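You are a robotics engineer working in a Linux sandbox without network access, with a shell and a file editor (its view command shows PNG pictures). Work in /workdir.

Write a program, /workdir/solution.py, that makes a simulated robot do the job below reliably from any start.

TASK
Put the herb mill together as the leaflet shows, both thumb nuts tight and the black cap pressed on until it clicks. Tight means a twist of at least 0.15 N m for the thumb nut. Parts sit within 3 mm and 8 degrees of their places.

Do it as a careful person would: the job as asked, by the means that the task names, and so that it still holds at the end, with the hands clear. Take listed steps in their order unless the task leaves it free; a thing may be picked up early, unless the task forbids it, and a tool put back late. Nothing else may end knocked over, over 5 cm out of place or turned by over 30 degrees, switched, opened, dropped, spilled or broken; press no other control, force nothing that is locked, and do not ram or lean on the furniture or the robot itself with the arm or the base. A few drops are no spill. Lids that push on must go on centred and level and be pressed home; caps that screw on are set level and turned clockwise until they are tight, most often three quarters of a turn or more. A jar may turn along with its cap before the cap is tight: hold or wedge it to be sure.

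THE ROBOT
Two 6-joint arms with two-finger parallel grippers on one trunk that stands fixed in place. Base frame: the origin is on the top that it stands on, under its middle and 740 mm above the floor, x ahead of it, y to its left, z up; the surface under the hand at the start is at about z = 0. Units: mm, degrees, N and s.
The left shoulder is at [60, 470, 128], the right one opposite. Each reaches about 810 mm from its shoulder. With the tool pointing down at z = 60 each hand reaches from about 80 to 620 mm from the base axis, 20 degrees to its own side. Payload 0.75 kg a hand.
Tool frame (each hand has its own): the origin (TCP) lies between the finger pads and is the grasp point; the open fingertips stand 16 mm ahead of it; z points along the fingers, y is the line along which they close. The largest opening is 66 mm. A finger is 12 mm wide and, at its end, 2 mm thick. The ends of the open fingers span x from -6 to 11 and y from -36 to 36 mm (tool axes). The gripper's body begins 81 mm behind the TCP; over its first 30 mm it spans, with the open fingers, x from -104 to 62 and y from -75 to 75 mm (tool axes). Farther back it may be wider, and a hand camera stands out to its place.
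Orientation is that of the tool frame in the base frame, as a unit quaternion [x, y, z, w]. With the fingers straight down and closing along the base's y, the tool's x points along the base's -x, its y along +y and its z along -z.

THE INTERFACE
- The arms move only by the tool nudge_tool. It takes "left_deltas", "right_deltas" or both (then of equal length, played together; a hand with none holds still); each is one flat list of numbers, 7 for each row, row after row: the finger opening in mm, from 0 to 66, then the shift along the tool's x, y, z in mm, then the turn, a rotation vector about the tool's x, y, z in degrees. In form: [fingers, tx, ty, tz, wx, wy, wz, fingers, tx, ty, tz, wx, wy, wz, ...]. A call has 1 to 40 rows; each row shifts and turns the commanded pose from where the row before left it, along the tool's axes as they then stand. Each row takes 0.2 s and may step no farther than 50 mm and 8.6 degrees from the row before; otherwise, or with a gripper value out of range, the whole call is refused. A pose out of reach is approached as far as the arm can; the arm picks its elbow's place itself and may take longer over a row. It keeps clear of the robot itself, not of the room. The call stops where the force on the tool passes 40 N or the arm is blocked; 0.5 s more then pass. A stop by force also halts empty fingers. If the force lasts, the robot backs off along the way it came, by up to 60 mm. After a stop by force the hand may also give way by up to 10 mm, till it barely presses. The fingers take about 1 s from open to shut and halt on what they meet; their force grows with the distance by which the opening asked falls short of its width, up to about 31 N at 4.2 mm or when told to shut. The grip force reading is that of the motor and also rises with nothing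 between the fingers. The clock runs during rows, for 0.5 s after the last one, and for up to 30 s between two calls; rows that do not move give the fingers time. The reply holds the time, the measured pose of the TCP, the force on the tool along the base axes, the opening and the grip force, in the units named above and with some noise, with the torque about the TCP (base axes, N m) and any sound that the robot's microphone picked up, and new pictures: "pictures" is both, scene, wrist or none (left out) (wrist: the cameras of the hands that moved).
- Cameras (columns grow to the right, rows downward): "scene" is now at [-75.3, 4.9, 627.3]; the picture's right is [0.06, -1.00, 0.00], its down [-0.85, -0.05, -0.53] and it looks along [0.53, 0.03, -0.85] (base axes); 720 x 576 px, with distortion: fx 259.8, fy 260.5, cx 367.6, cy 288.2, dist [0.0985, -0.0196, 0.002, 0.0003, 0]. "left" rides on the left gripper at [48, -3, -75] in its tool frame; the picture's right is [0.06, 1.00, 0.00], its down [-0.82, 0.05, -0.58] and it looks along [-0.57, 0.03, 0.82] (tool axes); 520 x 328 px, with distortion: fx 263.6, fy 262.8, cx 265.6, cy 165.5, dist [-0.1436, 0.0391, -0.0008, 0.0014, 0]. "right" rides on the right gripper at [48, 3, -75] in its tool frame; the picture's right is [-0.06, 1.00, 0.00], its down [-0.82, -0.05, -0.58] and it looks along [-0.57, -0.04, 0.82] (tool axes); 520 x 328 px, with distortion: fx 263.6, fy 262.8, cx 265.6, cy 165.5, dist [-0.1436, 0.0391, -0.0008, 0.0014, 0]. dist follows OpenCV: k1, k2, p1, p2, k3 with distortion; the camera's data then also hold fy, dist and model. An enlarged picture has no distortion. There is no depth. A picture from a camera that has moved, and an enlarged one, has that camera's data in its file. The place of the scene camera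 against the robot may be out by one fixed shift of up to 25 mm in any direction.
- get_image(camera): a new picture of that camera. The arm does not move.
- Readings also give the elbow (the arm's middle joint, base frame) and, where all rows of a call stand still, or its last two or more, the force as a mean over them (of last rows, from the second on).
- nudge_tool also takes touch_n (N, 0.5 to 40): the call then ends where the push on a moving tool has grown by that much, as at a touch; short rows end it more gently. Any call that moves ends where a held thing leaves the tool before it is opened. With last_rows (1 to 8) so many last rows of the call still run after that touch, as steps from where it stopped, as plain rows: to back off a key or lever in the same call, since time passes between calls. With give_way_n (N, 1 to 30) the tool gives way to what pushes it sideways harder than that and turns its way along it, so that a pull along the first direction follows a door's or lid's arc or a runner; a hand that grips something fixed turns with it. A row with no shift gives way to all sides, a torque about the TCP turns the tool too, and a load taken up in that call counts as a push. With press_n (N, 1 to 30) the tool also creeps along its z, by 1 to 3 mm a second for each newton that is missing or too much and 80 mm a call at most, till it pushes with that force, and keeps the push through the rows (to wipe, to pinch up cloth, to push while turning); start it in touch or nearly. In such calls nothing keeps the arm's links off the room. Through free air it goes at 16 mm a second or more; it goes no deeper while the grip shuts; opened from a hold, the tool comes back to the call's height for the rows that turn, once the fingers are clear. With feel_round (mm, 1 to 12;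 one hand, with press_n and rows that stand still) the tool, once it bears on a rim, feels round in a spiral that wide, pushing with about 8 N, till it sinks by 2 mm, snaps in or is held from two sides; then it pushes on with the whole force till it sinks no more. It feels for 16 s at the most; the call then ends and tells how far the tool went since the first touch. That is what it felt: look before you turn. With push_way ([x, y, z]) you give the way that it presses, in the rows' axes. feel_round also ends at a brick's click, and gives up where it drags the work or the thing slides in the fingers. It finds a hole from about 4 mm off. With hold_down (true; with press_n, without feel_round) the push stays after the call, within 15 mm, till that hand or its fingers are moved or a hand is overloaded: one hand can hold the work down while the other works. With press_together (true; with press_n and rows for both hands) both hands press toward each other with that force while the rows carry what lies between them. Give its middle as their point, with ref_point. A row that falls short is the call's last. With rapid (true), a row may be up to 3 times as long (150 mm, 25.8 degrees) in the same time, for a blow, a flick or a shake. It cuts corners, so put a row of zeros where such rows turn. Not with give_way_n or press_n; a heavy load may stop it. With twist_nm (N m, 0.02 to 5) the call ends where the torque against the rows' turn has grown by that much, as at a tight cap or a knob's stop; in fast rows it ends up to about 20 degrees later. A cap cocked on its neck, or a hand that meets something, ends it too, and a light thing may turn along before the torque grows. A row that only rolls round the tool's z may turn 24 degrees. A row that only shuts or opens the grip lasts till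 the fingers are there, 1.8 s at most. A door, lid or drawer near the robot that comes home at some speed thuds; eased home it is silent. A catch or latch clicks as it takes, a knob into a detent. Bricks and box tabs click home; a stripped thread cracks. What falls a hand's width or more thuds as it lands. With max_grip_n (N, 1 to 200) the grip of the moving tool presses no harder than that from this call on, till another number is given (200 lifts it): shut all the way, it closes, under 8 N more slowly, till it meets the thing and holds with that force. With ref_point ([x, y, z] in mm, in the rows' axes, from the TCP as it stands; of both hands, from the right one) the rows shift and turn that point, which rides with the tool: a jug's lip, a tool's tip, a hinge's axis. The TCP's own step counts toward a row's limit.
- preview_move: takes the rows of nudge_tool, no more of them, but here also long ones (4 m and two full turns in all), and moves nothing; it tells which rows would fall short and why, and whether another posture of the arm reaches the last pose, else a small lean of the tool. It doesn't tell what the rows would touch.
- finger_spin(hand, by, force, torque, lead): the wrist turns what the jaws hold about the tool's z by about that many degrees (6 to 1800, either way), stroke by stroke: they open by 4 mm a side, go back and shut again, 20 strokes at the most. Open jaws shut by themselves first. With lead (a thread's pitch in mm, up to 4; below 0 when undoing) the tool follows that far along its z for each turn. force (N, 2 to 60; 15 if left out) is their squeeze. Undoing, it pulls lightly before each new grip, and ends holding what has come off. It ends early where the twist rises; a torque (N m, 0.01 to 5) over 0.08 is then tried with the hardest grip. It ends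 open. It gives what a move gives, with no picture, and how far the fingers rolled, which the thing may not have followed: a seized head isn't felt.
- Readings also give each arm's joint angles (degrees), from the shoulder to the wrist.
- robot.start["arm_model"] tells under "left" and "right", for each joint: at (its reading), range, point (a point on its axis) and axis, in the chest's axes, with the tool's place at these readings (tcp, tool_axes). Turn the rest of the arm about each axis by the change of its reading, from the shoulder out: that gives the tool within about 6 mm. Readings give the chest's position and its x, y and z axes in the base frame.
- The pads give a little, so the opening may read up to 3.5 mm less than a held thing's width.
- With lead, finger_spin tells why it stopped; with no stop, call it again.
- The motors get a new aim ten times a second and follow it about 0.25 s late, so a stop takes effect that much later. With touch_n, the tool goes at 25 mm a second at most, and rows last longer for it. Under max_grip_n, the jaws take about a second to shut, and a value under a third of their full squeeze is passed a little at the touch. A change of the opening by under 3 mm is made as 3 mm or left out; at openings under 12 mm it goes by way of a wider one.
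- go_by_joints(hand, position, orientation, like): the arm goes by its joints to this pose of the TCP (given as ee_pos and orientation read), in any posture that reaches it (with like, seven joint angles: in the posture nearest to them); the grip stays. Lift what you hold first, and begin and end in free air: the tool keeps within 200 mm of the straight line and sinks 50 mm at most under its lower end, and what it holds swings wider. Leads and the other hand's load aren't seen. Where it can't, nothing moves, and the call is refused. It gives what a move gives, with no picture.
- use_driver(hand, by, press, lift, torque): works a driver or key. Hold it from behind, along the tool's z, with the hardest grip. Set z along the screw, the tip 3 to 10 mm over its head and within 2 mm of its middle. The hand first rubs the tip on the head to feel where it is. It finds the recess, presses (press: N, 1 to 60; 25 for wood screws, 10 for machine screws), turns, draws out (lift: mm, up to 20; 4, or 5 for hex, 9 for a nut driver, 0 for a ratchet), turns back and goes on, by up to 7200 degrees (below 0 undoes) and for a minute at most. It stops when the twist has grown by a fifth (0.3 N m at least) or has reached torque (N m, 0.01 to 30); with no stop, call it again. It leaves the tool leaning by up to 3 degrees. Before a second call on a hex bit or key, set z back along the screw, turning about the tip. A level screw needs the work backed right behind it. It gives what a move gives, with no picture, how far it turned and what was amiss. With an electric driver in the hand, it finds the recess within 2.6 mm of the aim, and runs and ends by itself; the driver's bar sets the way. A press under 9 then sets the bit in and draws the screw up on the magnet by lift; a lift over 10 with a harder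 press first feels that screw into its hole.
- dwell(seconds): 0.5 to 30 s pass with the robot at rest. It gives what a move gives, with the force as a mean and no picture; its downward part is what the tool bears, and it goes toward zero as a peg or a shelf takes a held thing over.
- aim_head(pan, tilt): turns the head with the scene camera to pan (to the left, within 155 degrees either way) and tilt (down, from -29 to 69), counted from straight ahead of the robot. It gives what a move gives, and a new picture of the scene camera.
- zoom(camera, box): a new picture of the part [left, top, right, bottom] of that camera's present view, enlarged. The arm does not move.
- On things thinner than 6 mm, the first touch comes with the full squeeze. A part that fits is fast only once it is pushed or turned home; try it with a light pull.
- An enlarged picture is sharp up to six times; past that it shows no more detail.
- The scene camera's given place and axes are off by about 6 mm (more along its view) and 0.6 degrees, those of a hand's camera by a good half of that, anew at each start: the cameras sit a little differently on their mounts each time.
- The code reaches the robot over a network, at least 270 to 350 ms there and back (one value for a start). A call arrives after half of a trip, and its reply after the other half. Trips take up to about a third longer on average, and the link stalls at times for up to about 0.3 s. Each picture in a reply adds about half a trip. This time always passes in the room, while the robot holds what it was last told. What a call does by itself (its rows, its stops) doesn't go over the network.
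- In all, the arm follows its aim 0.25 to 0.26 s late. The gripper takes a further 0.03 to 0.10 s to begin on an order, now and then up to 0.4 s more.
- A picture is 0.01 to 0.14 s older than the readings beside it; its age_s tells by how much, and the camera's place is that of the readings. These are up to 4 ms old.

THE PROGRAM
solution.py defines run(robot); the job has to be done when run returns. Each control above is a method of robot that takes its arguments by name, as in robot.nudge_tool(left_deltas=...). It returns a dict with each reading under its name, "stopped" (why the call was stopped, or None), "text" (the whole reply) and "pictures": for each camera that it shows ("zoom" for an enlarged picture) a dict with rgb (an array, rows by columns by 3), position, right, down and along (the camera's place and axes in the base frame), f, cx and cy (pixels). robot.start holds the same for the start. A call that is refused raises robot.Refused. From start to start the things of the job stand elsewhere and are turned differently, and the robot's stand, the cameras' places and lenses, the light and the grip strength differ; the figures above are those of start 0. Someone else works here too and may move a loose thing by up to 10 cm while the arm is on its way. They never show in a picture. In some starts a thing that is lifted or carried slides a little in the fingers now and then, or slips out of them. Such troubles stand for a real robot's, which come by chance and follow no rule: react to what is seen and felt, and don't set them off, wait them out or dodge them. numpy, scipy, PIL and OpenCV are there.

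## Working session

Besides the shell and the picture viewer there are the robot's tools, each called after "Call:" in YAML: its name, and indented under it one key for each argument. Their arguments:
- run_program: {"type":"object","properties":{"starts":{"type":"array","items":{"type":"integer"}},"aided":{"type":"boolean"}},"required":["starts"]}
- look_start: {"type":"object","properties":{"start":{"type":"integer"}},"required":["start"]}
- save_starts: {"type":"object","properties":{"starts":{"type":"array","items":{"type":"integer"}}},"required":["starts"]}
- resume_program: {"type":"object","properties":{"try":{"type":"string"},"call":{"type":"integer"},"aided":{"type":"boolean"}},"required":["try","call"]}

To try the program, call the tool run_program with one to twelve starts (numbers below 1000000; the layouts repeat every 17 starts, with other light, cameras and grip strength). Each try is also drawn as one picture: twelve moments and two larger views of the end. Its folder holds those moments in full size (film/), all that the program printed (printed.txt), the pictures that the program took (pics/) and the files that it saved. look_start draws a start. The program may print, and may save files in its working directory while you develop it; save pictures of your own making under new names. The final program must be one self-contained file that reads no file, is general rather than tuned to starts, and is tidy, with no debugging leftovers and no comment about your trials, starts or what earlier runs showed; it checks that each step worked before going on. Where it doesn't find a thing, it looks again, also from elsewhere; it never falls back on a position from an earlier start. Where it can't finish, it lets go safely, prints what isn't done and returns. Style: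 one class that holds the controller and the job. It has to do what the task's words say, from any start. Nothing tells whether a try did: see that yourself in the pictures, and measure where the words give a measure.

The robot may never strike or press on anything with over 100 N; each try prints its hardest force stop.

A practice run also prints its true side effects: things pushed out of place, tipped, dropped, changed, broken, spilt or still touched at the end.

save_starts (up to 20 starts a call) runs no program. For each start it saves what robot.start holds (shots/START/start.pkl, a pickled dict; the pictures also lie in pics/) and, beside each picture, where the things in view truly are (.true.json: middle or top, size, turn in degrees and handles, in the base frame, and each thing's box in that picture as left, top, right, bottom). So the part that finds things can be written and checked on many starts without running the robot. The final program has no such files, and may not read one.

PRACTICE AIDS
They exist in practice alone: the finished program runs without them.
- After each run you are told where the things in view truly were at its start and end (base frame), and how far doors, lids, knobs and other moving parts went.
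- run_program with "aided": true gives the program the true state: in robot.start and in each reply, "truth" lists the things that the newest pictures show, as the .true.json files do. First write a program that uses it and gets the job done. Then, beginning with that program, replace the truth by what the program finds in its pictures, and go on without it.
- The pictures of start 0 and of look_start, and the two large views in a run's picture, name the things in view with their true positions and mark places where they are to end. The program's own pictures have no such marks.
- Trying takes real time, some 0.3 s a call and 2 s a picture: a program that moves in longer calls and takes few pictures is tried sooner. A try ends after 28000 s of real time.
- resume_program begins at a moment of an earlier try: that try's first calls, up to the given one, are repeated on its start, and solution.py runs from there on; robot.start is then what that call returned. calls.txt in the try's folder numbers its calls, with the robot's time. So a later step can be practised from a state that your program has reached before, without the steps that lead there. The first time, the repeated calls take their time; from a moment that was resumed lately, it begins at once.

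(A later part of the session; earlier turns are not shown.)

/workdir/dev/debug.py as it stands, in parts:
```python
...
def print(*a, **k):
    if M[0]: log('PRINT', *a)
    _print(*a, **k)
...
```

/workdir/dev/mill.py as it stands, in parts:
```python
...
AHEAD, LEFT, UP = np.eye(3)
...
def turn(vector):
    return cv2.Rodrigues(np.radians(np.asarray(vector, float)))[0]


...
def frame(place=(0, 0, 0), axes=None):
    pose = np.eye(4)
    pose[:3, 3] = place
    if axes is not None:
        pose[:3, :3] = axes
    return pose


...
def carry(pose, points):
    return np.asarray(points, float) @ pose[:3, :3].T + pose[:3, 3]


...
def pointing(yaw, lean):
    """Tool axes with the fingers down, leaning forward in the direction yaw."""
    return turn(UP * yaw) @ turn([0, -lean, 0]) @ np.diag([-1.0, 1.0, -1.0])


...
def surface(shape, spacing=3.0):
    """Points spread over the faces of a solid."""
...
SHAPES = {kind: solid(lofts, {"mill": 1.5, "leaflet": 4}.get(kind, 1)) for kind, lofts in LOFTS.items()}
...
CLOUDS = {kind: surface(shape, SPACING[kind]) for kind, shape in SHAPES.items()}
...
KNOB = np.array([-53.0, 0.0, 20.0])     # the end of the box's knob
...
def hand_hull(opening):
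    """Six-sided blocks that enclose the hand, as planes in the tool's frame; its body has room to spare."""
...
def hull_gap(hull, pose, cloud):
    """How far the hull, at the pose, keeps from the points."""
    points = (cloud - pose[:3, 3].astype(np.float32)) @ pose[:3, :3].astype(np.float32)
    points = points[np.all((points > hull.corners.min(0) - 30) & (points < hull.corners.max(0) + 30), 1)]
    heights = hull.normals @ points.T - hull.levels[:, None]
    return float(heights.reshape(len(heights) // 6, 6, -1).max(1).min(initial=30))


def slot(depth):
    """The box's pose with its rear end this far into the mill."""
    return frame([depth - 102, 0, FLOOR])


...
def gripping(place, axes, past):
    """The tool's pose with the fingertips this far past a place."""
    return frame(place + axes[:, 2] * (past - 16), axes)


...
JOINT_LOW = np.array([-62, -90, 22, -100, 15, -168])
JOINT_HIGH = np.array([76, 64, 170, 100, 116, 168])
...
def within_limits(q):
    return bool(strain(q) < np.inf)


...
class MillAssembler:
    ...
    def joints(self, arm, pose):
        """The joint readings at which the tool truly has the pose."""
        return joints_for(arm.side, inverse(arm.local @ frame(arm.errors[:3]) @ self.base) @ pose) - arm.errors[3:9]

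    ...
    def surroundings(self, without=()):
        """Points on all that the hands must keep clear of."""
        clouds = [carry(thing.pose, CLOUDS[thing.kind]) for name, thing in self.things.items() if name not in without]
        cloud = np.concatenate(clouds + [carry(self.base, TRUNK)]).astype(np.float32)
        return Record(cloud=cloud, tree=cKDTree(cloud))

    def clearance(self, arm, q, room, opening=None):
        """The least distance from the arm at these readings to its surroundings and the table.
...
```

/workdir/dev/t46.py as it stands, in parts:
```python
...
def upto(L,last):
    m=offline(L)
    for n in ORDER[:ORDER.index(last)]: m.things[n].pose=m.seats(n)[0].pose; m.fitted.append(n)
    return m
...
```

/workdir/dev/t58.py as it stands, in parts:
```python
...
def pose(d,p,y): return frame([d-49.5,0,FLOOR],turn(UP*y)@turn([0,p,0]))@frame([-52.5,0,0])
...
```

```bash
cd /workdir/dev; cat src/20_shapes.py; cat t58.py t46.py h.py
```

```text
# ------------------------------------------------- the mill and its parts

STUD_Y, SPINDLE_TOP, FLOOR, PLATE, REST_TOP = 60.0, 168.0, 7.0, 67.1, 22.0
ORDER = ["spindle", "ring", "hopper", "first nut", "second nut", "lid", "collar", "crank", "cap", "box"]
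KIND = {"hopper": "hopper", "box": "box", "lid": "lid", "spindle rest": "rest", "crank": "crank", "ring": "ring",
        "spindle": "spindle", "collar": "collar", "first nut": "nut", "second nut": "nut", "cap": "cap"}
LIKENESS = {"hopper": 0.7, "box": 0.72, "lid": 0.68, "rest": 0.74, "crank": 0.73, "ring": 0.7, "spindle": 0.73,
            "collar": 0.73, "nut": 0.74, "cap": 0.77}      # the least share of a thing's edges that must fit
EVIDENCE = {"hopper": 250, "box": 200, "lid": 100, "crank": 130, "ring": 80, "spindle": 70,
            "collar": 60, "nut": 33, "cap": 38}      # the least evidence for a fallen part


def mill_lofts():
    corner = np.arctan2(76, 54)
    angle = np.r_[np.linspace(-corner, corner, 13)[:-1], np.linspace(corner, np.pi - corner, 9)[:-1]]
    ways = np.c_[np.cos(np.r_[angle, angle + np.pi]), np.sin(np.r_[angle, angle + np.pi])]
    rim = 1 / np.max(np.abs(ways) / [54, 76], 1)[:, None]
    plate = np.array([np.c_[ways * r, np.full(len(ways), z)] for r, z in (
        (19.5, 57.9), (rim, 57.9), (rim, 67.1), (27.9, 67.1), (27.9, 74.5), (24.5, 74.5), (23.5, 73.5),
        (23.5, 67.4), (19.5, 67.4), (19.5, 57.9))])
    wall = block(-49.5, 50, 30.1, 44.7, 6.5, 57.9)
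    stud = lathe([(8.6, 67.1), (8.1, 75.3), (3.1, 75.3), (3.1, 87.4), (2.5, 88), (0, 88)], (0, STUD_Y), 24)
    return [plate, wall, mirrored(wall), stud, mirrored(stud), block(-77.9, 55.8, -56, 56, 0, 6.5),
            block(-11.9, 11.9, -78.2, 78.2, 0, 2.1), block(-49.5, -39, -30.1, 30.1, 48, 57.9),
            lathe([(9.3, 50), (9.3, 67.8), (5.6, 67.8), (3.8, 66), (3.8, 50)], sides=32)]


def spindle_lofts():
    return [lathe([(0, 0), (2.7, 0), (3.7, 1), (3.7, 15.1), (14.9, 15.1), (6.1, 35.4), (4.8, 35.4), (4.8, 92.6),
                   (4.1, 93.4), (0, 93.4)], sides=32),
            lathe([(4.5, 93.4), (4.5, 105.1), (3, 106.4), (0, 106.4)], sides=6, phase=30),
            lathe([(3, 106.4), (3, 114), (2, 115), (0, 115)], sides=24)]


def hopper_lofts():
    ear = prism(tongue(25, STUD_Y, 9.55), 0, 5.9)
    hole = lathe([(3.21, 5.91), (3.2, 5.91), (3.2, 0)], (STUD_Y, 0), 20)
    bridge = block(9.3, 34, -2.8, 2.8, 42, 45.7)
    return [lathe([(25, 0), (28.1, 0), (28.1, 12.1), (20.7, 12.4), (36.1, 35.9), (36.1, 48), (33.1, 48),
                   (33.1, 35.9), (17.7, 12.4), (25, 0)]),
            lathe([(4.9, 36), (10.3, 36), (10.3, 48), (4.9, 48), (4.9, 36)], sides=24),
            *[loft * [s, s, 1] for loft in (ear, hole, bridge) for s in (1, -1)]]


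def crank_lofts():
    return [lathe([(0, 0), (9.1, 0), (9.1, 12), (0, 12)], sides=32), block(7, 65.2, -5.6, 5.6, 0.1, 3.1),
            lathe([(4.56, 12.01), (4.55, 12.01), (4.55, 9)], sides=6, phase=30),
            lathe([(5.9, 3.1), (5.9, 8.6), (10.85, 17.3), (10.85, 28), (6, 33), (0, 33)], (57.6, 0), 32)]


def box_lofts():
    def ring(front, back, side, cut, z):
        return [(front, -side, z), (back - 2.3 * cut, -side, z), (back, cut - side, z), (back, side - cut, z),
                (back - 2.3 * cut, side, z), (front, side, z)]

    knob = lathe([(0, -52.5), (7.1, -52.5), (7.7, -51.9), (7.7, -42.6), (3.8, -42.6), (3.8, -35.5)], (0, 20), 20)
    return [closed(*[ring(-35.5, 52.5, 29, 2.6, z) for z in (0, 38)],
                   *[ring(-27.3, 46.6, 24.9, 0.1, z) for z in (38, 4.8)]), knob[..., [2, 0, 1]]]


def leaflet_lofts():
    return [closed(oblong(-96, -93, -210, 210, 1), oblong(53, 56, -210, 210, 265)), block(-90, 96, -210, 210, 0, 2)]


LOFTS = {
    "mill": mill_lofts(), "leaflet": leaflet_lofts(), "spindle": spindle_lofts(), "hopper": hopper_lofts(),
    "crank": crank_lofts(), "box": box_lofts(),
    "rest": [block(-32, 32, -32, 32, 0, REST_TOP), lathe([(4.51, 22.01), (4.5, 22.01), (4.5, 17)])],
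    "ring": [lathe([(16.5, 0), (23, 0), (23, 19), (22, 20), (17.4, 20), (12.9, 11.8), (16.5, 0)])],
    "nut": [lathe([(3.85, 0), (7.2, 0), (7.2, 4.3), (11.6, 4.3), (11.6, 14), (3.2, 14), (3.2, 0.7), (3.85, 0)])],
    "lid": [lathe([(5.2, 0), (37, 0), (37, 3), (12.1, 3), (12.1, 15), (5.2, 15), (5.2, 0)])],
    "collar": [lathe([(5.15, 0), (16.3, 0), (16.3, 10), (6.3, 10), (5.15, 8.8), (5.15, 0)])],
    "cap": [lathe([(3.1, 5), (3.1, 1.1), (4.2, 0), (8.8, 0), (8.8, 11.4), (5, 15), (0, 15)])],
}
SHAPES = {kind: solid(lofts, {"mill": 1.5, "leaflet": 4}.get(kind, 1)) for kind, lofts in LOFTS.items()}
SPACING = {kind: {"mill": 4.5, "leaflet": 10}.get(kind, 3) for kind in SHAPES}
CLOUDS = {kind: surface(shape, SPACING[kind]) for kind, shape in SHAPES.items()}
# For each part that is held about its axis: the width there, the height of the grip from above and from
# below, the lowest height for the fingertips, and the best lean of the hand (below 0 its camera is on top).
GRIPS = {"spindle": (9.6, 66, 66, 45, 24), "ring": (46, 15, 4, 8.6, 16), "hopper": (20.6, 43.5, 6, 36, -16),
         "nut": (23.2, 9, 7.5, 3.5, 0), "lid": (24.2, 10, 7, 4.4, -24), "collar": (33.3, 6.5, 3.5, 1.4, -24),
         "crank": (16, 7.5, 4, 1.6, -24), "cap": (17.5, 8, 3.5, 2, -24)}
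# The height of each part in its place, and the heights above that at which it meets a hole or a pin.
SEATS = {"spindle": (52.7, [15.1]), "ring": (67.5, [100, 7]), "hopper": (76, [56, 12]), "nut": (82, [6]),
         "lid": (124, [44]), "collar": (139, [29]), "crank": (149, [19, 10]), "cap": (161, [7])}
BOX_DEPTH = 88.0    # how far the box goes into the mill
KNOB = np.array([-53.0, 0.0, 20.0])     # the end of the box's knob
CRANK_KNOB = np.array([57.6, 0.0, 22.6])    # the middle of the crank's knob
STROKE = 40.0       # how far the fingers can turn a nut beside the hopper
TWIST = 0.19        # N m that a nut has to withstand; 0.15 counts as tight
PERIOD = {"box": 360, "crank": 360, "leaflet": 360, "hopper": 180, "rest": 90}     # of the looks of what is not round


# ------------------------------------------------------------ the gripper

def finger_rings(opening, thickness):
    return np.array([[(-33, 7, -54), (36, 7, -54), (36, 21, -54), (-33, 21, -54)],
                     [(-15.6, 3.1, -14), (15.5, 3.1, -14), (15.5, thickness[0], -14), (-15.6, thickness[1], -14)],
                     [(-4.5, 0, 16), (5.7, 0, 16), (5.7, thickness[2], 16), (-4.5, thickness[2], 16)]]
                    ) + [0, opening / 2, 0]


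def finger_solid(opening):
    """The fingers as their own camera sees them; only the edges near the tips are kept."""
    finger = closed(*finger_rings(opening, (5.7, 14.9, 0.55)))
    shape = solid([finger, mirrored(finger)], 0.7)
    near = shape.points[:, 2] > -13.9
    for field in ("points", "along", "left", "right", "crease", "length"):
        setattr(shape, field, getattr(shape, field)[near])
    return shape


@lru_cache(maxsize=None)
def hand_hull(opening):
    """Six-sided blocks that enclose the hand, as planes in the tool's frame; its body has room to spare."""
    rings = finger_rings(opening, (11.5, 11.5, 2))
    rail = [[(-x, y, -103), (-x, y, -79), (x, y, -79), (x, y, -103)] for x, y in ((36, 0), (26, 77))]
    half = [closed(*rings[:2]), closed(*rings[1:]), block(-28, 28, opening / 2, opening / 2 + 28, -79, -52), closed(*rail)]
    lofts = [*half, *map(mirrored, half), block(30, 71, -17, 17, -107, -69),
             block(-113, -30, -28, 28, -159, -95), block(-43, 43, -41, 41, -240, -103)]
    shape = solid(lofts, 1000)
    keep = np.tile(np.isin(np.arange(12), (0, 4, 5, 6, 7, 8)), len(lofts))
    normals = shape.normals[keep]
    return Record(normals=normals.astype(np.float32),
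                  corners=np.concatenate([loft[1:3].reshape(-1, 3) for loft in lofts]),
                  levels=np.max(shape.faces[keep] @ normals[..., None], (1, 2)).astype(np.float32))


def hull_gap(hull, pose, cloud):
    """How far the hull, at the pose, keeps from the points."""
    points = (cloud - pose[:3, 3].astype(np.float32)) @ pose[:3, :3].astype(np.float32)
    points = points[np.all((points > hull.corners.min(0) - 30) & (points < hull.corners.max(0) + 30), 1)]
    heights = hull.normals @ points.T - hull.levels[:, None]
    return float(heights.reshape(len(heights) // 6, 6, -1).max(1).min(initial=30))


def slot(depth):
    """The box's pose with its rear end this far into the mill."""
    return frame([depth - 102, 0, FLOOR])


def in_slot(pose, depth):
    """Whether a box in this pose is in its slot, at least so deep."""
    return slot(depth)[0, 3] < pose[0, 3] < 0 and abs(pose[1, 3]) < 8 and abs(heading(pose[:3, 0])) < 12 and slant(pose) < 12


def gripping(place, axes, past):
    """The tool's pose with the fingertips this far past a place."""
    return frame(place + axes[:, 2] * (past - 16), axes)


def touching_knob(axes):
    """The pose, in the box's frame, in which the shut fingers touch the end of its knob.

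    Fingers that lean toward it lie against it with their sides, so that their thin tips do not dig in.
    """
    tool = gripping(KNOB, axes, np.clip(4 + 28 * axes[0, 2], 3, 13.5))
    while hull_gap(hand_hull(0), tool, CLOUDS["box"]) < 0:
        tool = frame([-1, 0, 0]) @ tool
    return tool


def seat_at(pose, *passes, cost=0):
    return Record(pose=pose, passes=passes, cost=cost)


def period(kind, pose):
    """The turn on the table after which a thing looks the same again; 0 if every turn does."""
    return PERIOD.get(kind, 0) if abs(pose[2, 2]) > 0.98 else 360


def twins(kind):
    """The turns about its own axis that leave a round part as it is."""
    return np.array([HOME] if kind in PERIOD else [upright([0, 0, 0], yaw) for yaw in range(0, 360, 15)])


@lru_cache(maxsize=None)
def stances(kind):
    """The poses in which a part can rest on the table and that look unlike each other, the upright one first."""
    found, cloud = [HOME], CLOUDS[kind]
    faces = np.unique(ConvexHull(SHAPES[kind].faces.reshape(-1, 3)).equations.round(4), axis=0)
    heights = -(faces[:, :3] @ cloud.mean(0) + faces[:, 3])
    for face, height in sorted(zip(faces, heights), key=lambda entry: entry[1]):
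        foot, down = cloud.mean(0) + height * face[:3], unit(face[:3])
        if kind not in PERIOD:
            down = np.array([norm(down[:2]), 0, down[2]])
        axes = turn([0, 180 - slant(frame(axes=np.tile(down, (3, 1)))), 0]) @ turn(UP * -heading(down))
        if np.all(faces[:, :3] @ foot + faces[:, 3] < 0.02) and all(axes[2] @ other[2, :3] < 0.95 for other in found):
            found.append(frame(UP * -(cloud @ axes[2]).min(), axes))
    return [stance for stance in found if stance[2, 3] < 54 and abs(wrap(slant(stance), 90)) < 35
            and (kind != "collar" or slant(stance) < 170)]      # the collar is the same either way up


def resting(kind, pose):
    """The steady stances to put a part down in that lead no farther from upright than its pose is."""
    if kind == "spindle":       # it topples from its tip
        return stances(kind)[1:]
    return [stance for stance in stances(kind)
            if slant(stance) < slant(pose) + 20 and (70 < slant(stance) < 100 or abs(stance[2, 2]) > 0.85)]


def box_grasps(fallen):
    """Grasps across the box, and on its front wall."""
    for lean, yaw in product(range(-175, 176, 7), (0, 180)):
        steep = max(0, min(abs(lean), 180 - abs(lean)) - 40) / 15
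        if abs(lean) < 65:
            yield from ((gripping([x, 0, 26], pointing(yaw, lean), 8), 58, 66, steep) for x in (-28, -16))
            yield from ((gripping([-31.4, y, 34.5], pointing(yaw + 90, lean), 4), 8.2, 20, 2 + steep) for y in (-14, 0, 14))
        elif fallen:
            yield gripping([-16, 0, 12], pointing(yaw, lean), 6), 58, 66, steep


def round_grasps(kind, fallen):
    """Grasps across a part's axis; to right a fallen part, also from its side and from below."""
    width, above, below, floor, best = GRIPS[kind]
    yaws = {"crank": range(30, 360, 60), "hopper": range(0, 360, 15)}.get(kind, [0])    # the crank's hub has six flats
    ways = [(range(0, 57, 8), yaws, width, UP * above, above - floor)]
    if fallen:
        ways += [((48, 56) * (floor > 2), yaws, width, UP * above, above - 1.5),
                 ((90,), yaws, width, UP * (above + below) / 2, np.inf),
                 ((116, 124, 132, 140, 160, 180), yaws, 56.2 if kind == "hopper" else width, UP * below,
                  min(CLOUDS[kind][:, 2].max() - below - 1.5, 9))]
    if fallen and kind == "crank":
        ways += [(range(0, 181, 12), range(0, 360, 30), 21.7, CRANK_KNOB, 9)]
    for leans, yaws, width, place, room in ways:
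        for lean, yaw in product(leans, yaws):
            across, along = np.sin(np.radians(lean)), abs(np.cos(np.radians(lean)))
            past = min((room - 5.7 * across) / along,
                       max((width / 2 - 1.5 - 5.7 * along) / across, 4) if across > 0.7 else 16)
            for way in {lean, -lean}:
                yield (gripping(place, pointing(yaw, way), past), width, min(width + 14, 66),
                       min(abs(way - best), 80) / 20 + (lean > 45) + 0.2 * max(0, 4 - past))


@lru_cache(maxsize=None)
def grasps(kind, fallen=False):
    """The ways to hold a part: the tool's pose in the part's frame, the width held and the opening before."""
    cloud, usable = CLOUDS[kind].astype(np.float32), []
    for pose, width, opening, cost in box_grasps(fallen) if kind == "box" else round_grasps(kind, fallen):
        if all(hull_gap(hand_hull(opening), pose @ frame(UP * -back), cloud) > 0.8 for back in (0, 12, 25)):
            cramped = max(0, 6 - hull_gap(hand_hull(opening + 2), raised(pose, 5), cloud))
            usable.append(Record(pose=pose, width=width, opening=opening, cost=cost + 0.5 * cramped))
    return usable
from t46 import *
m=upto(8,'box'); room=m.surroundings(['box']); a=m.arms[0]; cloud=CLOUDS['box'].astype(np.float32)
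def pose(d,p,y): return frame([d-49.5,0,FLOOR],turn(UP*y)@turn([0,p,0]))@frame([-52.5,0,0])
for off in (-1,1):
  a.errors[3]=off; print('OFF',off)
  for y in (-7,0,7,14):
    for lean in (21,28,35,42,49):
      for flip in (0,180):
        g=[g for g in (gripping([-31.4,y,34.5],pointing(90+flip,s*lean),4) for s in (1,-1)) if g[1,2]<0][0]
        own=min(hull_gap(hand_hull(20), g @ frame(UP * -back), cloud) for back in (0,12,25))
        if own<0.8: continue
        s=''; n=0
        for yaw in (0,-5):
          s+=' | yaw %d:'%yaw
          for d in (-9,0,12,24,36,48,60):
            ok=[p for p in range(0,31,1) if within_limits(m.joints(a,pose(d,p,yaw)@g))]
            if ok: c=m.clearance(a,m.joints(a,pose(d,ok[0],yaw)@g),room,20); s+=' %2d/%-3d'%(ok[0],c); n+=c>0
            else: s+='   .   '
        if n>2: print(' y',y,'lean',lean,'flip',flip,s)
  tools=[(yaw,lean,roll,touching_knob(pointing(yaw,lean)@turn(UP*roll))) for yaw,lean,roll in product(range(-150,106,7),range(10,66,6),range(0,360,30)) if pointing(yaw,lean)[0,2]<.55 and yaw<0]
  for d in (12,24,30,36,42,48,60,72,88,94):
    T=np.array([slot(d)@t[3] for t in tools]); S=m.strains(a,T); R=[(round(float(m.awkwardness(a,[T[k]],0,room)),1),tools[k][:3],round(carry(tools[k][3],UP*16)[0])) for k in np.flatnonzero(S<9)]; R=sorted(r for r in R if r[0]<99)
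    print('  knob d',d,len(R),R[:3])
from h import *
def upto(L,last):
    m=offline(L)
    for n in ORDER[:ORDER.index(last)]: m.things[n].pose=m.seats(n)[0].pose; m.fitted.append(n)
    return m
if __name__=='__main__':
  for name in ('collar','second nut'):
    m=upto(8,name); room=m.surroundings([name]); print(name,m.things[name].pose[:3,3]); k=KIND[name]
    for g in grasps(k,True):
        best=[]
        for a in m.arms:
            for t in twins(k):
                T=m.things[name].pose@t@g.pose; q=m.joints(a,T)
                if within_limits(q): best.append((round(m.clearance(a,q,room,g.opening),1),round(float(m.awkwardness(a,[T],g.opening,room)),1),a.side[0],q.round().tolist()))
        print('lean %.0f'%(180-slant(g.pose)),'cam %.1f'%g.pose[2,0],'cost %.1f'%g.cost,sorted(best,reverse=True)[:2])
# offline helper: from h import *
import sys; sys.path.insert(0,'/workdir/dev')
exec(open('/workdir/dev/mill.py').read()); exec(open('/workdir/dev/debug.py').read())
from mont import mont
def load(p): return pickle.load(open('/workdir/runs/'+p if p.endswith('.pkl') else '/workdir/runs/'+p+'/data.pkl','rb'))
import glob
class Fake:
    Refused=Exception
def offline(layout):
    """a controller with true things, no robot"""
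    D=load(glob.glob('/workdir/runs/01[89]_start%d'%layout)[0].split('/')[-1]); r=Fake(); r.start=pickle.load(open('/workdir/shots/%d/start.pkl'%layout,'rb'))
    m=MillAssembler(r); m.base=frame(np.r_[-mill_xy(D['base']),0]); m.things=dict(mill=Record(kind='mill',pose=HOME),**true_things(D['truth0'],D['base']))
    m.things.setdefault('spindle rest',Record(kind='rest',pose=frame([70,-160,0]))); m.things.setdefault('leaflet',Record(kind='leaflet',pose=frame([287,0,0])))
    for a in m.arms: a.q=PARKED.copy()
    return m
```

```bash
cd /workdir/dev; cat src/70_handling.py; sed -n 1,60p src/10_geometry.py | grep -A8 "def pointing"; grep -A6 "def pointing" src/*.py
```

```text
    # ----------------------------------------------------------- planning

    def strains(self, arm, tools):
        """The arm's strain at each of many poses of the tool; infinite where the hand would meet the table."""
        lowest = (tools[..., 2, :3] @ hand_hull(0).corners.T).min(-1) + tools[..., 2, 3]
        return np.where(lowest > 0.5, strain(self.joints(arm, tools)), np.inf)

    def awkwardness(self, arm, tools, opening, room):
        """How strained and cramped the arm is at the tool's poses and on its way back from the first of them.

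        It is infinite where the arm cannot be there.
        """
        tools = np.array([*tools, *[tools[0] @ frame(UP * -back) for back in (20, 45)]])
        postures = self.joints(arm, tools)
        worst = strain(postures).max()
        if worst == np.inf or np.abs(postures - postures[0]).max() > 100 or any(
                self.clearance(arm, q, room, opening) < 0.5 for q in postures):
            return np.inf
        gap = min(hull_gap(hand_hull(round(opening + 2)), raised(tool, 7), room.cloud) for tool in tools)
        return worst + 0.3 * max(0, 8 - gap)

    def misgiving(self, name, arm, tool):
        """A cost for holding the hand much as it was held in earlier attempts at this part."""
        return 2 * sum(tried.name == name and tried.side == arm.side and tried.way @ tool[:3, 2] > 0.94
                       for tried in self.tried)

    def holds(self, name, seats, choices):
        """The hands and grasps that can have a part at one of the seats, each with its best seat; the best first.

        A seat has the part's pose there, the poses that it passes on its way in, and a cost.
        """
        room, found = self.surroundings([name]), []
        poses, costs = np.array([(seat.pose, *seat.passes) for seat in seats]), np.array([seat.cost for seat in seats])
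        for arm, grasp in product(self.arms, choices if seats else ()):
            tools, best = poses @ grasp.pose, Record(cost=np.inf)
            bounds = 2 * self.strains(arm, tools).max(1) + costs + grasp.cost
            for k in np.argsort(bounds):
                if bounds[k] >= best.cost:
                    break
                cost = (2 * self.awkwardness(arm, tools[k], grasp.opening, room) + costs[k] + grasp.cost
                        + self.misgiving(name, arm, tools[k, 0]))
                if cost < best.cost:
                    best = Record(arm=arm, grasp=grasp, seat=seats[k], cost=cost)
            if best.cost < np.inf:
                found.append(best)
        return sorted(found, key=lambda hold: hold.cost)

    def best_hold(self, name, holds, pose, room):
        """The best of the holds that also suits the part in this pose, or in one just like it; or None."""
        if not holds:
            return None
        starts, best = pose @ twins(KIND[name]), Record(cost=np.inf)
        tools = starts @ np.array([[hold.grasp.pose] for hold in holds])
        bounds = np.where([[hold.arm is self.arms[0]] for hold in holds], *[self.strains(arm, tools) for arm in self.arms])
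        bounds += [[hold.cost] for hold in holds]
        for k in np.argsort(bounds, None):
            if bounds.flat[k] >= best.cost:
                break
            hold, start = holds[k // len(starts)], starts[k % len(starts)]
            tool, opening = start @ hold.grasp.pose, hold.grasp.opening
            cost = (hold.cost + self.awkwardness(hold.arm, [tool], opening, room)
                    + 0.7 * max(0, 4 - hull_gap(hand_hull(round(opening)), tool, room.cloud)))
            if cost < best.cost:
                best = Record(arm=hold.arm, grasp=hold.grasp, start=start, seat=hold.seat, cost=cost)
        return best if best.cost < np.inf else None

    def seats(self, name):
        """The poses that a part may have in its place, each with those that it passes on the way."""
        kind = KIND[name]
        height, gates = SEATS[kind]
        taken = [self.things[other].pose[1, 3] for other in self.fitted if KIND[other] == "nut"]
        places = [y for y in (STUD_Y, -STUD_Y) if y not in taken] if kind == "nut" else [0]
        swing = {"nut": STROKE / 2, "crank": 33}.get(kind, 0)
        yaws = {"hopper": (90, -90), "crank": (-90,)}.get(kind, range(0, 360, 15))
        return [seat_at(upright([0, y, height], yaw), upright([0, y, self.over(name)], yaw),
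                        *[upright([0, y, height], yaw + way * swing) for way in (1, -1) if swing])
                for y, yaw in product(places, yaws)]

    @staticmethod
    def over(name):
        """The height at which a part is brought over its place."""
        height, gates = SEATS[KIND[name]]
        return max(height + gates[0], SPINDLE_TOP * (name == "hopper")) + 14

    def free_spots(self, name):
        """Places on the table with room for a part, the handiest for both arms first."""
        room, radius = self.surroundings([name]), norm(CLOUDS[KIND[name]][:, :2]).max()
        low = cKDTree(room.cloud[room.cloud[:, 2] < 130, :2])
        spots = carry(self.base, [(x, y, 0) for x in range(140, 531, 30) for y in range(-390, 391, 30)])
        gaps = low.query(spots[:, :2])[0] - radius
        reach = np.max([norm(spots - carry(self.base, SHOULDER * [1, sign, 0])) for sign in (1, -1)], 0)
        return [spots[k] for k in np.argsort(reach - 2 * np.minimum(gaps, 45)) if gaps[k] > 18]

    def stops(self, name, holds, stance):
        """Seats on the table, in the stance and well spread, from which one of the holds can take a part up."""
        room, found, used = self.surroundings([name]), [], []
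        for spot in self.free_spots(name):
            if len(used) == 16 or any(norm(spot - other) < 15 + 7 * len(used) for other in used):
                continue
            poses = [upright(spot, yaw) @ stance for yaw in range(0, 360 if period(KIND[name], stance) else 1, 30)]
            plans = [plan for plan in (self.best_hold(name, holds, pose, room) for pose in poses) if plan]
            found += [seat_at(twin, cost=plan.cost + slant(stance) / 10)
                      for plan in plans for twin in plan.start @ twins(KIND[name])]
            if plans:
                used.append(spot)
        return found

    def plan_relay(self, name, holds):
        """The best way to put a part down anew, so that one of the holds can follow at once or after more such moves."""
        kind, start = KIND[name], self.things[name].pose
        fallen = slant(start) > 20 or kind == "spindle"
        for _ in range(4 if fallen else 2):
            stops = [stop for stance in resting(kind, start) for stop in self.stops(name, holds, stance)]
            holds = self.holds(name, stops, grasps(kind, fallen))
            plan = self.best_hold(name, holds, start, self.surroundings([name]))
            if plan:
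                return plan
        self.vacant.append(self.things.pop(name).pose[:3, 3])       # something else may have been taken for it
        raise Stuck(f"no hand can bring the {name} to its place")

    # ---------------------------------------------------- taking and putting

    def inspect(self, arm, name, reach):
        """Measure the pose of a part that stands before the hand."""
        thing = self.things[name]
        view = self.look(arm, carry(thing.pose, CLOUDS[thing.kind]), reach + 5)
        others = self.in_the_way(view, thing.pose[:3, 3], [name])
        found = refine(view, thing.kind, polish(view, thing.kind, thing.pose, reach, reach, others).pose, others,
                       (3, 3, 2, 0.6, 0.6, 3), (9, 7, 5, 4, 3, 2, 1.5))
        if found.quality < LIKENESS[thing.kind] - 0.2:
            self.vacant.append(self.things.pop(name).pose[:3, 3])
            raise Trouble(f"the {name} is not where it was")
        error = thing.pose[2, 3] - found.pose[2, 3]     # the part's height is known better than the hand's
        thing.pose, arm.local = raised(found.pose, error), raised(arm.local, error)

    def approach(self, name, plan):
        """Bring the open fingers round a part with the planned hand and grasp."""
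        arm, grasp, thing = plan.arm, plan.grasp, self.things[name]
        self.park(self.other(arm))
        self.set_fingers(arm, grasp.opening)
        self.travel(arm, thing.pose @ grasp.pose @ frame(UP * -45))
        self.inspect(arm, name, 14)
        self.slide(arm, thing.pose @ grasp.pose @ frame(UP * -18))
        self.inspect(arm, name, 4)
        self.slide(arm, thing.pose @ grasp.pose, 4)
        self.settle(arm, thing.pose @ grasp.pose, UP * 12, 1.0, 1.0)

    def grasp(self, name, plan):
        arm, grasp, thing = plan.arm, plan.grasp, self.things[name]
        self.approach(name, plan)
        self.set_fingers(arm, 0)
        if not -4.5 < self.width(arm) - grasp.width < 2:
            self.let_go(arm, grasp.opening)
            raise Trouble(f"the fingers missed the {name}")
        in_hand = inverse(self.tool(arm)) @ thing.pose
        in_hand[1, 3] -= carry(in_hand @ grasp.pose, UP * 12)[1]
        arm.held = Record(name=name, kind=thing.kind, pose=in_hand, grasp=grasp, origin=thing.pose)
        del self.things[name]

    def lift(self, arm):
        """Raise the held part; it is first drawn off the spindle, out of the slot or from under the mill's plate."""
        pose, tool, rise = self.load(arm), self.tool(arm), 25
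        if arm.held.kind == "box" and in_slot(pose, -10):
            self.bring(arm, frame(AHEAD * (slot(-12) - pose)[0, 3]) @ pose, free=False)
        elif norm(pose[:2, 3]) < 25 and pose[2, 3] > 40:
            rise = max(rise, self.over(arm.held.name) - pose[2, 3])
        elif carry(pose, CLOUDS[arm.held.kind])[:, 2].min() < 12:
            room = self.surroundings()

            def space(shift):
                return min(self.clearance(arm, self.joints(arm, frame(shift + UP * h) @ tool), room) for h in (12, 25, 45))

            if space(0) < 5:
                aside = max((turn(UP * way) @ AHEAD * 20 for way in range(0, 360, 30)),
                            key=lambda shift: space(shift) + space(shift / 2))
                self.slide(arm, raised(tool, 4), 2, free=False)
                self.slide(arm, frame(aside + UP * 5) @ tool, 4, free=False)
        self.slide(arm, raised(self.tool(arm), rise), 4, free=False)

    def load(self, arm):
        """The pose of the part in the hand."""
        return self.tool(arm) @ arm.held.pose

    def regard(self, arm):
        """Measure how the part lies in the fingers. Returns whether it shows there."""
        held, tool, pose = arm.held, self.tool(arm), self.load(arm)
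        grip = tool @ frame(UP * 12, turn([90, 0, 0]))
        for slip, swing in ((5, 14), (26, 40)):
            view = self.look(arm, carry(pose, CLOUDS[held.kind]), slip + 2)
            others = view.screens + ([(self.assembly(), HOME)] if norm(pose[:2, 3]) < 110 else [])
            found = refine(view, held.kind, pose, others, (1.5, 1.5, 0.5, 0.5, 0.5, 1), (14, 9, 7, 5, 3, 2, 1.5), grip)
            for plane, reach, turns in [(grip, slip, swing)] + [(pose, 2, 32)] * (held.kind in ("crank", "hopper")):
                moved = refine(view, held.kind, polish(view, held.kind, pose, reach, turns, others, plane).pose, others,
                               (2, 2, 0.5, 1, 1, 4), (9, 7, 5, 3, 2, 1.5), plane)
                far = norm((moved.pose - pose)[:3, 3]) > 12
                if moved.quality > max(found.quality + 0.04, far * (LIKENESS[held.kind] - 0.1)):
                    found = moved
            if found.quality > LIKENESS[held.kind] - 0.05:
                break
        shows = found.quality > LIKENESS[held.kind] - 0.25
        if shows:
            held.pose = inverse(tool) @ found.pose
        return shows

    def bring(self, arm, pose, step=4.0, **options):
        self.slide(arm, pose @ inverse(arm.held.pose), step, **options)

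    def let_go(self, arm, opening):
        """Open the fingers and draw the hand back; what it held stays where it is."""
        if arm.held:
            self.things[arm.held.name] = Record(kind=arm.held.kind, pose=self.load(arm))
        arm.held = None
        self.set_fingers(arm, opening)
        self.slide(arm, self.tool(arm) @ frame(UP * -45), 5, free=False)

    def put_down(self, arm, pose):
        """Set the held part down on the table."""
        name = arm.held.name
        self.travel(arm, raised(pose, 25) @ inverse(arm.held.pose))
        self.regard(arm)
        self.bring(arm, raised(pose, -3), 3, free=False)
        self.let_go(arm, arm.held.grasp.opening)
        self.things[name].pose = frame((self.things[name].pose - pose)[:3, 3] * [1, 1, 0]) @ pose
        self.inspect(arm, name, 8)

    def take(self, name, plan):
        self.things[name].pose = plan.start
        self.grasp(name, plan)
        self.lift(plan.arm)
        self.regard(plan.arm)

    def fetch(self, name, seats, choices):
        """Take up a part so that it can go to one of the seats, passing it on by the table if need be."""
        endings = self.holds(name, seats, choices)
        for _ in range(5):
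            plan = self.best_hold(name, endings, self.things[name].pose, self.surroundings([name]))
            if plan:
                self.take(name, plan)
                self.tried.append(Record(name=name, side=plan.arm.side, way=(plan.seat.pose @ plan.grasp.pose)[:3, 2]))
                return plan
            plan = self.plan_relay(name, endings)
            self.take(name, plan)
            self.put_down(plan.arm, plan.seat.pose)
        raise Stuck(f"no hand can bring the {name} to its place")

    # ------------------------------------------------------- at the mill

    def assembly(self):
        return merged([(SHAPES[self.things[name].kind], self.things[name].pose) for name in ["mill", *self.fitted]])

    def orient(self, arm, *points):
        """Take a picture of the mill and of the points, and correct the arm's idea of its place from it."""
        points = [block(-54, 54, -76, 76, 67, 67).reshape(-1, 3), UP[None] * 175, *points]
        solids = [(SHAPES[self.things[name].kind], self.things[name].pose) for name in self.loose()
                  if norm(self.things[name].pose[:2, 3]) < 110]
        if arm and arm.held:
            points.append(carry(self.load(arm), CLOUDS[arm.held.kind]))
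            solids.append((SHAPES[arm.held.kind], self.load(arm)))
        view = self.look(arm, np.concatenate(points), 4)
        found = resect(view, view.pose, self.assembly(), 4, view.screens + solids, (2, 0.5))
        if found.quality > 0.5:
            if arm:
                arm.local = shifted(HOME, difference(found.pose @ inverse(view.pose) @ arm.local, HOME))
                view.screens = [(view.screens[0][0], self.tool(arm))]
            view.pose = found.pose
        return view

    def check_load(self, arm):
        """Measure the held part against the mill."""
        self.orient(arm)
        if not self.regard(arm):
            raise Trouble(f"the {arm.held.name} does not show in the fingers")

    def height(self, arm, seat):
        """How far the held part is above the seat."""
        return self.load(arm)[2, 3] - seat[2, 3]

    def bear(self, arm, force, path=(), **options):
        """Have the robot press straight down with the force, while the arm follows the path."""
        aims = [q + joints_for(arm.side, arm.aim) - arm.q for q in path]
        self.play(arm, aims, 4, press_n=force, push_way=(-arm.aim[2, :3]).tolist(), **options)
        self.take_up_aim(arm)

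    def wiggle(self, arm, seat, angle):
        """Turn the held part to and fro about its axis while it bears down, and end at the seat's heading."""
        level = raised(seat, self.height(arm, seat))
        poses = [self.tool(arm)] + [level @ upright([0, 0, 0], way * angle) @ inverse(arm.held.pose)
                                    for way in (0, 1, 0, -1, 0)]
        self.bear(arm, 3, [q for a, b in zip(poses, poses[1:]) for q in self.line(arm, a, b, 1.5)])

    def sinking(self, arm):
        """How the held part moves for a degree of the shoulder."""
        return self.base[:3, :3] @ jacobian(arm.side, arm.q + arm.errors[3:9], arm.held.pose[:3, 3])[:3, 1]

    def line_up(self, arm, pose):
        """Hold the part just clear of the pose, where the shoulder alone can lower it there."""
        way = self.sinking(arm)
        over = frame(4 * way / way[2]) @ pose
        self.bring(arm, over, free=False)
        self.check_load(arm)
        self.settle(arm, over @ inverse(arm.held.pose), arm.held.pose[:3, 3], 0.5, 1.5)

    def descend(self, arm, height, force):
        """Lower the held part with the shoulder alone, so that the other joints stay put, and press on."""
        shoulder, aim = np.eye(6)[1], joints_for(arm.side, arm.aim)
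        end = arm.q + shoulder * (height - self.load(arm)[2, 3]) / self.sinking(arm)[2]
        step = shoulder * (end + self.lag(arm, end, shoulder) - aim)
        aims = [aim + step * k / 6 for k in range(1, 7)]
        if self.play(arm, aims + [aims[-1], aims[-1] + self.give(arm, UP * -force)]):
            self.take_up_aim(arm)

    def enter(self, arm, seat, gate, tactics):
        """Lower the held part past the height above its seat at which it has to find a hole or a pin.

        Where it stays on the rim, the tactics are tried in turn: to feel round, or to wiggle by an angle.
        """
        for _ in range(4):
            self.line_up(arm, raised(seat, gate))
            self.descend(arm, seat[2, 3] + gate - 2.5, 3)
            for tactic in tactics:
                if self.height(arm, seat) < gate - 2.5:
                    return
                if tactic == "feel":
                    self.bear(arm, 4, feel_round=3)
                else:
                    self.wiggle(arm, seat, tactic)
            if self.height(arm, seat) < gate - 2.5:
                return
        raise Trouble(f"the {arm.held.name} does not find its way onto the mill")

    def confirm(self, arm, name, seat):
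        """Look at a part that was let go of, and count it as fitted if it sits in its place."""
        view, thing = self.orient(arm, carry(seat, CLOUDS[KIND[name]])), self.things[name]
        others = view.screens + [(self.assembly(), HOME)]
        sags = (0, 4, 8) if name == "crank" else (0,)      # the crank hangs in its play until the cap is on
        found = max((refine(view, thing.kind, seat @ frame(axes=turn([0, sag, 0])), others, (0.6, 0.6, 3, 3, 3, 3),
                            (12, 9, 7, 5, 4, 3, 2, 1.5)) for sag in sags), key=lambda trial: trial.quality)
        thing.pose = found.pose
        miss = difference(found.pose, seat)
        if found.quality < 0.5 or norm(miss[:3]) > 2.5 + max(sags) / 6 or norm(miss[3:]) > 5 + max(sags):
            raise Trouble(f"the {name} does not sit in its place")
        thing.pose = found.pose if name == "crank" else seat
        self.fitted.append(name)

    def carry_over(self, name, choices):
        """Take a part and hold it over its place."""
        plan = self.fetch(name, self.seats(name), choices)
        arm, seat = plan.arm, plan.seat.pose
        self.travel(arm, raised(seat, self.over(name) - seat[2, 3]) @ inverse(arm.held.pose))
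        self.orient(arm)
        return arm, seat

    def set_on(self, name):
        """Bring a part over the mill and lower it onto its seat."""
        arm, seat = self.carry_over(name, grasps(KIND[name]))
        gates = SEATS[KIND[name]][1]
        for gate in gates:
            last = {"hopper": ("feel", 2.5), "crank": (15, 33)}.get(name) if gate == gates[-1] else None
            self.enter(arm, seat, gate, last or ("feel",))
        self.bring(arm, raised(seat, -1), 3, push=UP * -4)
        for angle in {"hopper": (2.5, 2.5), "crank": (15, 33, 33)}.get(name, (8, 8)):
            if self.height(arm, seat) > 2.3:
                self.wiggle(arm, seat, angle)
        if name == "crank" and self.height(arm, seat) > 5:      # the other parts slide home by their weight
            raise Trouble("the crank sticks on the spindle")
        self.follow(arm, [arm.q], free=False)
        self.let_go(arm, arm.held.grasp.opening)
        self.confirm(arm, name, seat)
src/10_geometry.py:def pointing(yaw, lean):
src/10_geometry.py-    """Tool axes with the fingers down, leaning forward in the direction yaw."""
src/10_geometry.py-    return turn(UP * yaw) @ turn([0, -lean, 0]) @ np.diag([-1.0, 1.0, -1.0])
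src/10_geometry.py-
src/10_geometry.py-
src/10_geometry.py-def heading(vector):
src/10_geometry.py-    return np.degrees(np.arctan2(vector[1], vector[0]))
```

```bash
cd /workdir/dev; cat > t65.py <<'E'
from t46 import *
import h
m=upto(8,'box'); room=m.surroundings(['box']); a=m.arms[0]
JOINT_LOW[:]=[-62,-90,22,-172,6,-172]; JOINT_HIGH[:]=[76,64,170,172,116,172]
cloud=CLOUDS['box'].astype(np.float32)
res={}
for yaw,lean,roll in product(range(-125,-54,5),range(20,81,5),range(0,360,15)):
    axes=pointing(yaw,lean)@turn(UP*roll)
    for past in (0,3):
        tool=gripping(KNOB,axes,past); tool=frame([3,0,0])@tool
        T=slot(88)@tool
        if not within_limits(m.joints(a,T)) and not within_limits(m.joints(a,frame([-4,0,0])@T)): continue
        while hull_gap(hand_hull(0),tool,cloud)<0: tool=frame([-1,0,0])@tool
        T=slot(88)@tool; q=m.joints(a,T)
        if within_limits(q): res[yaw,lean,roll,past]=(m.clearance(a,q,room,0),q.round(),carry(T,UP*16).round())
for k in sorted(res,key=lambda k:-res[k][0])[:25]: print(k,res[k])
E
time python3 t65.py
```

```text
(-95, 25, 330, 0) (-2.059475898742676, array([ 76.,   5., 127.,  19.,  26.,  -4.]), array([-73.,   0.,  27.]))
(-90, 35, 165, 0) (-2.5164871215820312, array([ 76.,   2., 135.,  45.,  12., 139.]), array([-72.,   0.,  27.]))
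(-90, 35, 345, 0) (-2.5164871215820312, array([ 76.,   2., 135.,  45.,  12., -41.]), array([-72.,   0.,  27.]))
(-90, 40, 150, 0) (-3.0664520263671875, array([ 75.,   2., 139.,  91.,   9., 108.]), array([-74.,   0.,  27.]))
(-90, 45, 150, 3) (-3.0721588134765625, array([ 75.,   3., 142., 130.,  14.,  68.]), array([-75.,  -2.,  25.]))
(-90, 45, 330, 3) (-3.0721588134765625, array([  75.,    3.,  142.,  130.,   14., -112.]), array([-75.,  -2.,  25.]))
(-90, 35, 0, 0) (-3.14884090423584, array([ 75.,   3., 135.,  45.,  12., -57.]), array([-71.,   0.,  27.]))
(-90, 35, 180, 0) (-3.14884090423584, array([ 75.,   3., 135.,  45.,  12., 123.]), array([-71.,   0.,  27.]))
(-95, 30, 165, 0) (-3.55712890625, array([ 75.,   4., 131.,  31.,  20., 148.]), array([-72.,   0.,  27.]))
(-95, 30, 345, 0) (-3.55712890625, array([ 75.,   4., 131.,  31.,  20., -32.]), array([-72.,   0.,  27.]))
(-90, 45, 150, 0) (-3.5593509674072266, array([ 74.,   3., 142., 128.,  14.,  70.]), array([-73.,   0.,  27.]))
(-90, 45, 330, 0) (-3.5593509674072266, array([  74.,    3.,  142.,  128.,   14., -110.]), array([-73.,   0.,  27.]))
(-90, 40, 330, 0) (-3.6011123657226562, array([ 75.,   2., 139.,  90.,  10., -72.]), array([-73.,   0.,  27.]))
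(-90, 40, 0, 0) (-3.8806610107421875, array([  75.,    2.,  139.,   90.,   10., -102.]), array([-71.,   0.,  27.]))
(-90, 40, 180, 0) (-3.8806610107421875, array([ 75.,   2., 139.,  90.,  10.,  78.]), array([-71.,   0.,  27.]))
(-90, 40, 165, 0) (-3.884998321533203, array([ 75.,   2., 139.,  90.,  10.,  93.]), array([-72.,   0.,  27.]))
(-90, 40, 345, 0) (-3.884998321533203, array([ 75.,   2., 139.,  90.,  10., -87.]), array([-72.,   0.,  27.]))
(-90, 40, 315, 3) (-4.09549617767334, array([ 76.,   3., 139.,  94.,   9., -60.]), array([-76.,  -2.,  25.]))
(-90, 40, 150, 3) (-4.2527008056640625, array([ 76.,   3., 139.,  94.,   9., 105.]), array([-75.,  -2.,  25.]))
(-90, 40, 255, 3) (-4.498667240142822, array([ 76.,   3., 139.,  94.,   9.,   0.]), array([-76.,  -2.,  25.]))
(-100, 25, 330, 0) (-4.5168609619140625, array([ 75.,   5., 126.,  23.,  28., -14.]), array([-73.,   0.,  27.]))
(-90, 40, 330, 3) (-4.603302001953125, array([ 75.,   3., 139.,  93.,   9., -75.]), array([-74.,  -2.,  25.]))
(-95, 30, 240, 0) (-4.617339134216309, array([ 75.,   4., 131.,  30.,  20.,  74.]), array([-74.,   0.,  27.]))
(-95, 30, 255, 3) (-4.740930557250977, array([ 76.,   4., 131.,  31.,  19.,  59.]), array([-76.,  -1.,  24.]))
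(-95, 35, 240, 0) (-4.748893737792969, array([ 74.,   3., 135.,  52.,  15.,  51.]), array([-74.,   0.,  27.]))
real	0m49.926s
user	1m37.776s
sys	0m0.171s
```

```bash
cd /workdir/dev; cat > t66.py <<'E'
from t46 import *
from scipy.optimize import differential_evolution
import sys
m=upto(8,'box'); room=m.surroundings(['box']); a=m.arms[0]
JOINT_LOW[:]=[-62,-90,22,-179,0,-180]; JOINT_HIGH[:]=[76,64,170,179,116,180]
dense=lambda k: surface(SHAPES[k],2.0)
cl=np.concatenate([carry(t.pose,dense(t.kind)) for n,t in m.things.items() if n in ['mill']+m.fitted]).astype(np.float32)
cl=cl[(cl[:,0]<15)&(cl[:,1]>-45)]
box=dense('box').astype(np.float32); box=box[box[:,0]<-30]; knob=box[box[:,0]<-52]
names=['f1','f2','base','rail']*2+['cam','back','wrist']
def parts(hull,pose,cloud):
    p=(cloud-pose[:3,3].astype(np.float32))@pose[:3,:3].astype(np.float32)
    h=(hull.normals@p.T-hull.levels[:,None]).reshape(11,6,-1).max(1); return h.min(1),cloud[h.argmin(1)]
def build(x,op,D):
    yaw,lean,roll,dy,dz=x; axes=pointing(yaw,lean)@turn(UP*roll); hull=hand_hull(op)
    s=np.sign(axes[0,1]); tool=gripping(KNOB+[-8,dy,dz]-axes[:,1]*s*op/2,axes,0)
    for _ in range(3): tool=frame([min(hull_gap(hull,tool,box),6),0,0])@tool
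    return slot(D)@tool,hull,hull_gap(hull,tool,knob)
def cost(x,op,D):
    T,hull,k=build(x,op,D); q=m.joints(a,T)
    return -min(hull_gap(hull,T,cl),carry(T,hull.corners)[:,2].min())+5*max(0,q[0]-76)+3*max(0,k-.3)
for op in map(int,sys.argv[1:]):
  for lr in ((15,32),(32,50),(50,75)):
    for rr in ((-70,70),(110,250)):
      r=differential_evolution(cost,[(-115,-70),lr,rr,(-3,4),(-3,4)],args=(op,88),popsize=8,maxiter=14,seed=1,polish=False)
      T,hull,k=build(r.x,op,88); g,at=parts(hull,T,cl); o=np.argsort(g)[:3]
      print(op,'gap %.1f'%-r.fun,r.x.round(),m.joints(a,T).round(),[(names[i],round(float(g[i]),1),at[i].round().tolist()) for i in o],flush=True)
E
export OMP_NUM_THREADS=1 OPENBLAS_NUM_THREADS=1; (timeout 550 python3 t66.py 0 > a.txt &  timeout 550 python3 t66.py 20 > b.txt; wait); cat a.txt b.txt
```

```text
0 gap 0.6 [-89.  32. -10.   3.   3.] [ 76.   2. 133.  28.  15. -29.] [('f1', 0.6, [-54.0, 9.0, 67.0]), ('f2', 1.6, [-54.0, 9.0, 63.0]), ('rail', 2.6, [-11.0, 34.0, 121.0])]
0 gap -3.5 [-100.   21.  250.   -0.    3.] [ 76.   6. 123.  15.  33.  75.] [('f1', -3.5, [-54.0, 7.0, 67.0]), ('f1', -3.3, [-54.0, 26.0, 67.0]), ('rail', -3.1, [-34.0, 15.0, 127.0])]
0 gap 1.3 [-88.  33.  -7.   3.   2.] [ 76.   2. 134.  32.  13. -34.] [('f1', 1.3, [-54.0, 9.0, 67.0]), ('base', 1.5, [-47.0, 68.0, 67.0]), ('f2', 2.1, [-54.0, 9.0, 63.0])]
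0 gap 1.1 [-89.  33. 171.   2.   2.] [ 76.   2. 134.  32.  13. 146.] [('f1', 1.1, [-54.0, 7.0, 67.0]), ('base', 1.2, [-47.0, 66.0, 67.0]), ('rail', 1.6, [0.0, 72.0, 96.0])]
0 gap -2.8 [-86.  50. -26.   1.   4.] [  76.    3.  146.  157.   20. -138.] [('base', -2.8, [-54.0, 65.0, 67.0]), ('f1', -2.4, [-54.0, 28.0, 67.0]), ('f2', 0.9, [-54.0, 19.0, 58.0])]
0 gap -2.9 [-86.  50. 152.   1.   4.] [ 76.   3. 146. 155.  20.  45.] [('f1', -2.9, [-54.0, 30.0, 67.0]), ('base', -2.9, [-54.0, 66.0, 67.0]), ('f2', 1.7, [-54.0, 21.0, 58.0])]
20 gap -0.9 [-95.  32. -14.   0.   3.] [ 76.   3. 132.  34.  18. -34.] [('rail', -0.9, [-5.0, 70.0, 96.0]), ('f1', -0.8, [-54.0, 7.0, 67.0]), ('f2', 0.9, [-54.0, 5.0, 62.0])]
20 gap -1.6 [-96.  30. 161.   3.   4.] [ 76.   2. 131.  29.  21. 154.] [('f1', -1.6, [-54.0, 10.0, 67.0]), ('f2', 0.2, [-54.0, 7.0, 62.0]), ('rail', 0.6, [-11.0, 34.0, 119.0])]
20 gap -0.9 [-93.  35. -14.   1.   4.] [ 76.   2. 135.  46.  14. -46.] [('f1', -0.9, [-54.0, 10.0, 67.0]), ('rail', -0.6, [-4.0, 71.0, 96.0]), ('base', 0.1, [-46.0, 66.0, 67.0])]
20 gap -0.9 [-94.  33. 166.   3.   3.] [ 76.   2. 134.  39.  15. 141.] [('f1', -0.9, [-54.0, 12.0, 67.0]), ('rail', 0.1, [-4.0, 71.0, 96.0]), ('base', 0.4, [-47.0, 68.0, 67.0])]
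20 gap -5.3 [-91.  51.  69.   4.   4.] [ 73.   4. 148. 145.  25. 131.] [('f1', -5.3, [-50.0, 42.0, 67.0]), ('base', -0.1, [-47.0, 63.0, 67.0]), ('f2', 2.7, [-54.0, 23.0, 58.0])]
20 gap -5.3 [-90.  51. 249.   3.   3.] [ 74.   4. 148. 149.  24. -50.] [('f1', -5.3, [-54.0, 40.0, 65.0]), ('base', -0.6, [-47.0, 63.0, 67.0]), ('f2', 2.7, [-50.0, 24.0, 56.0])]
```

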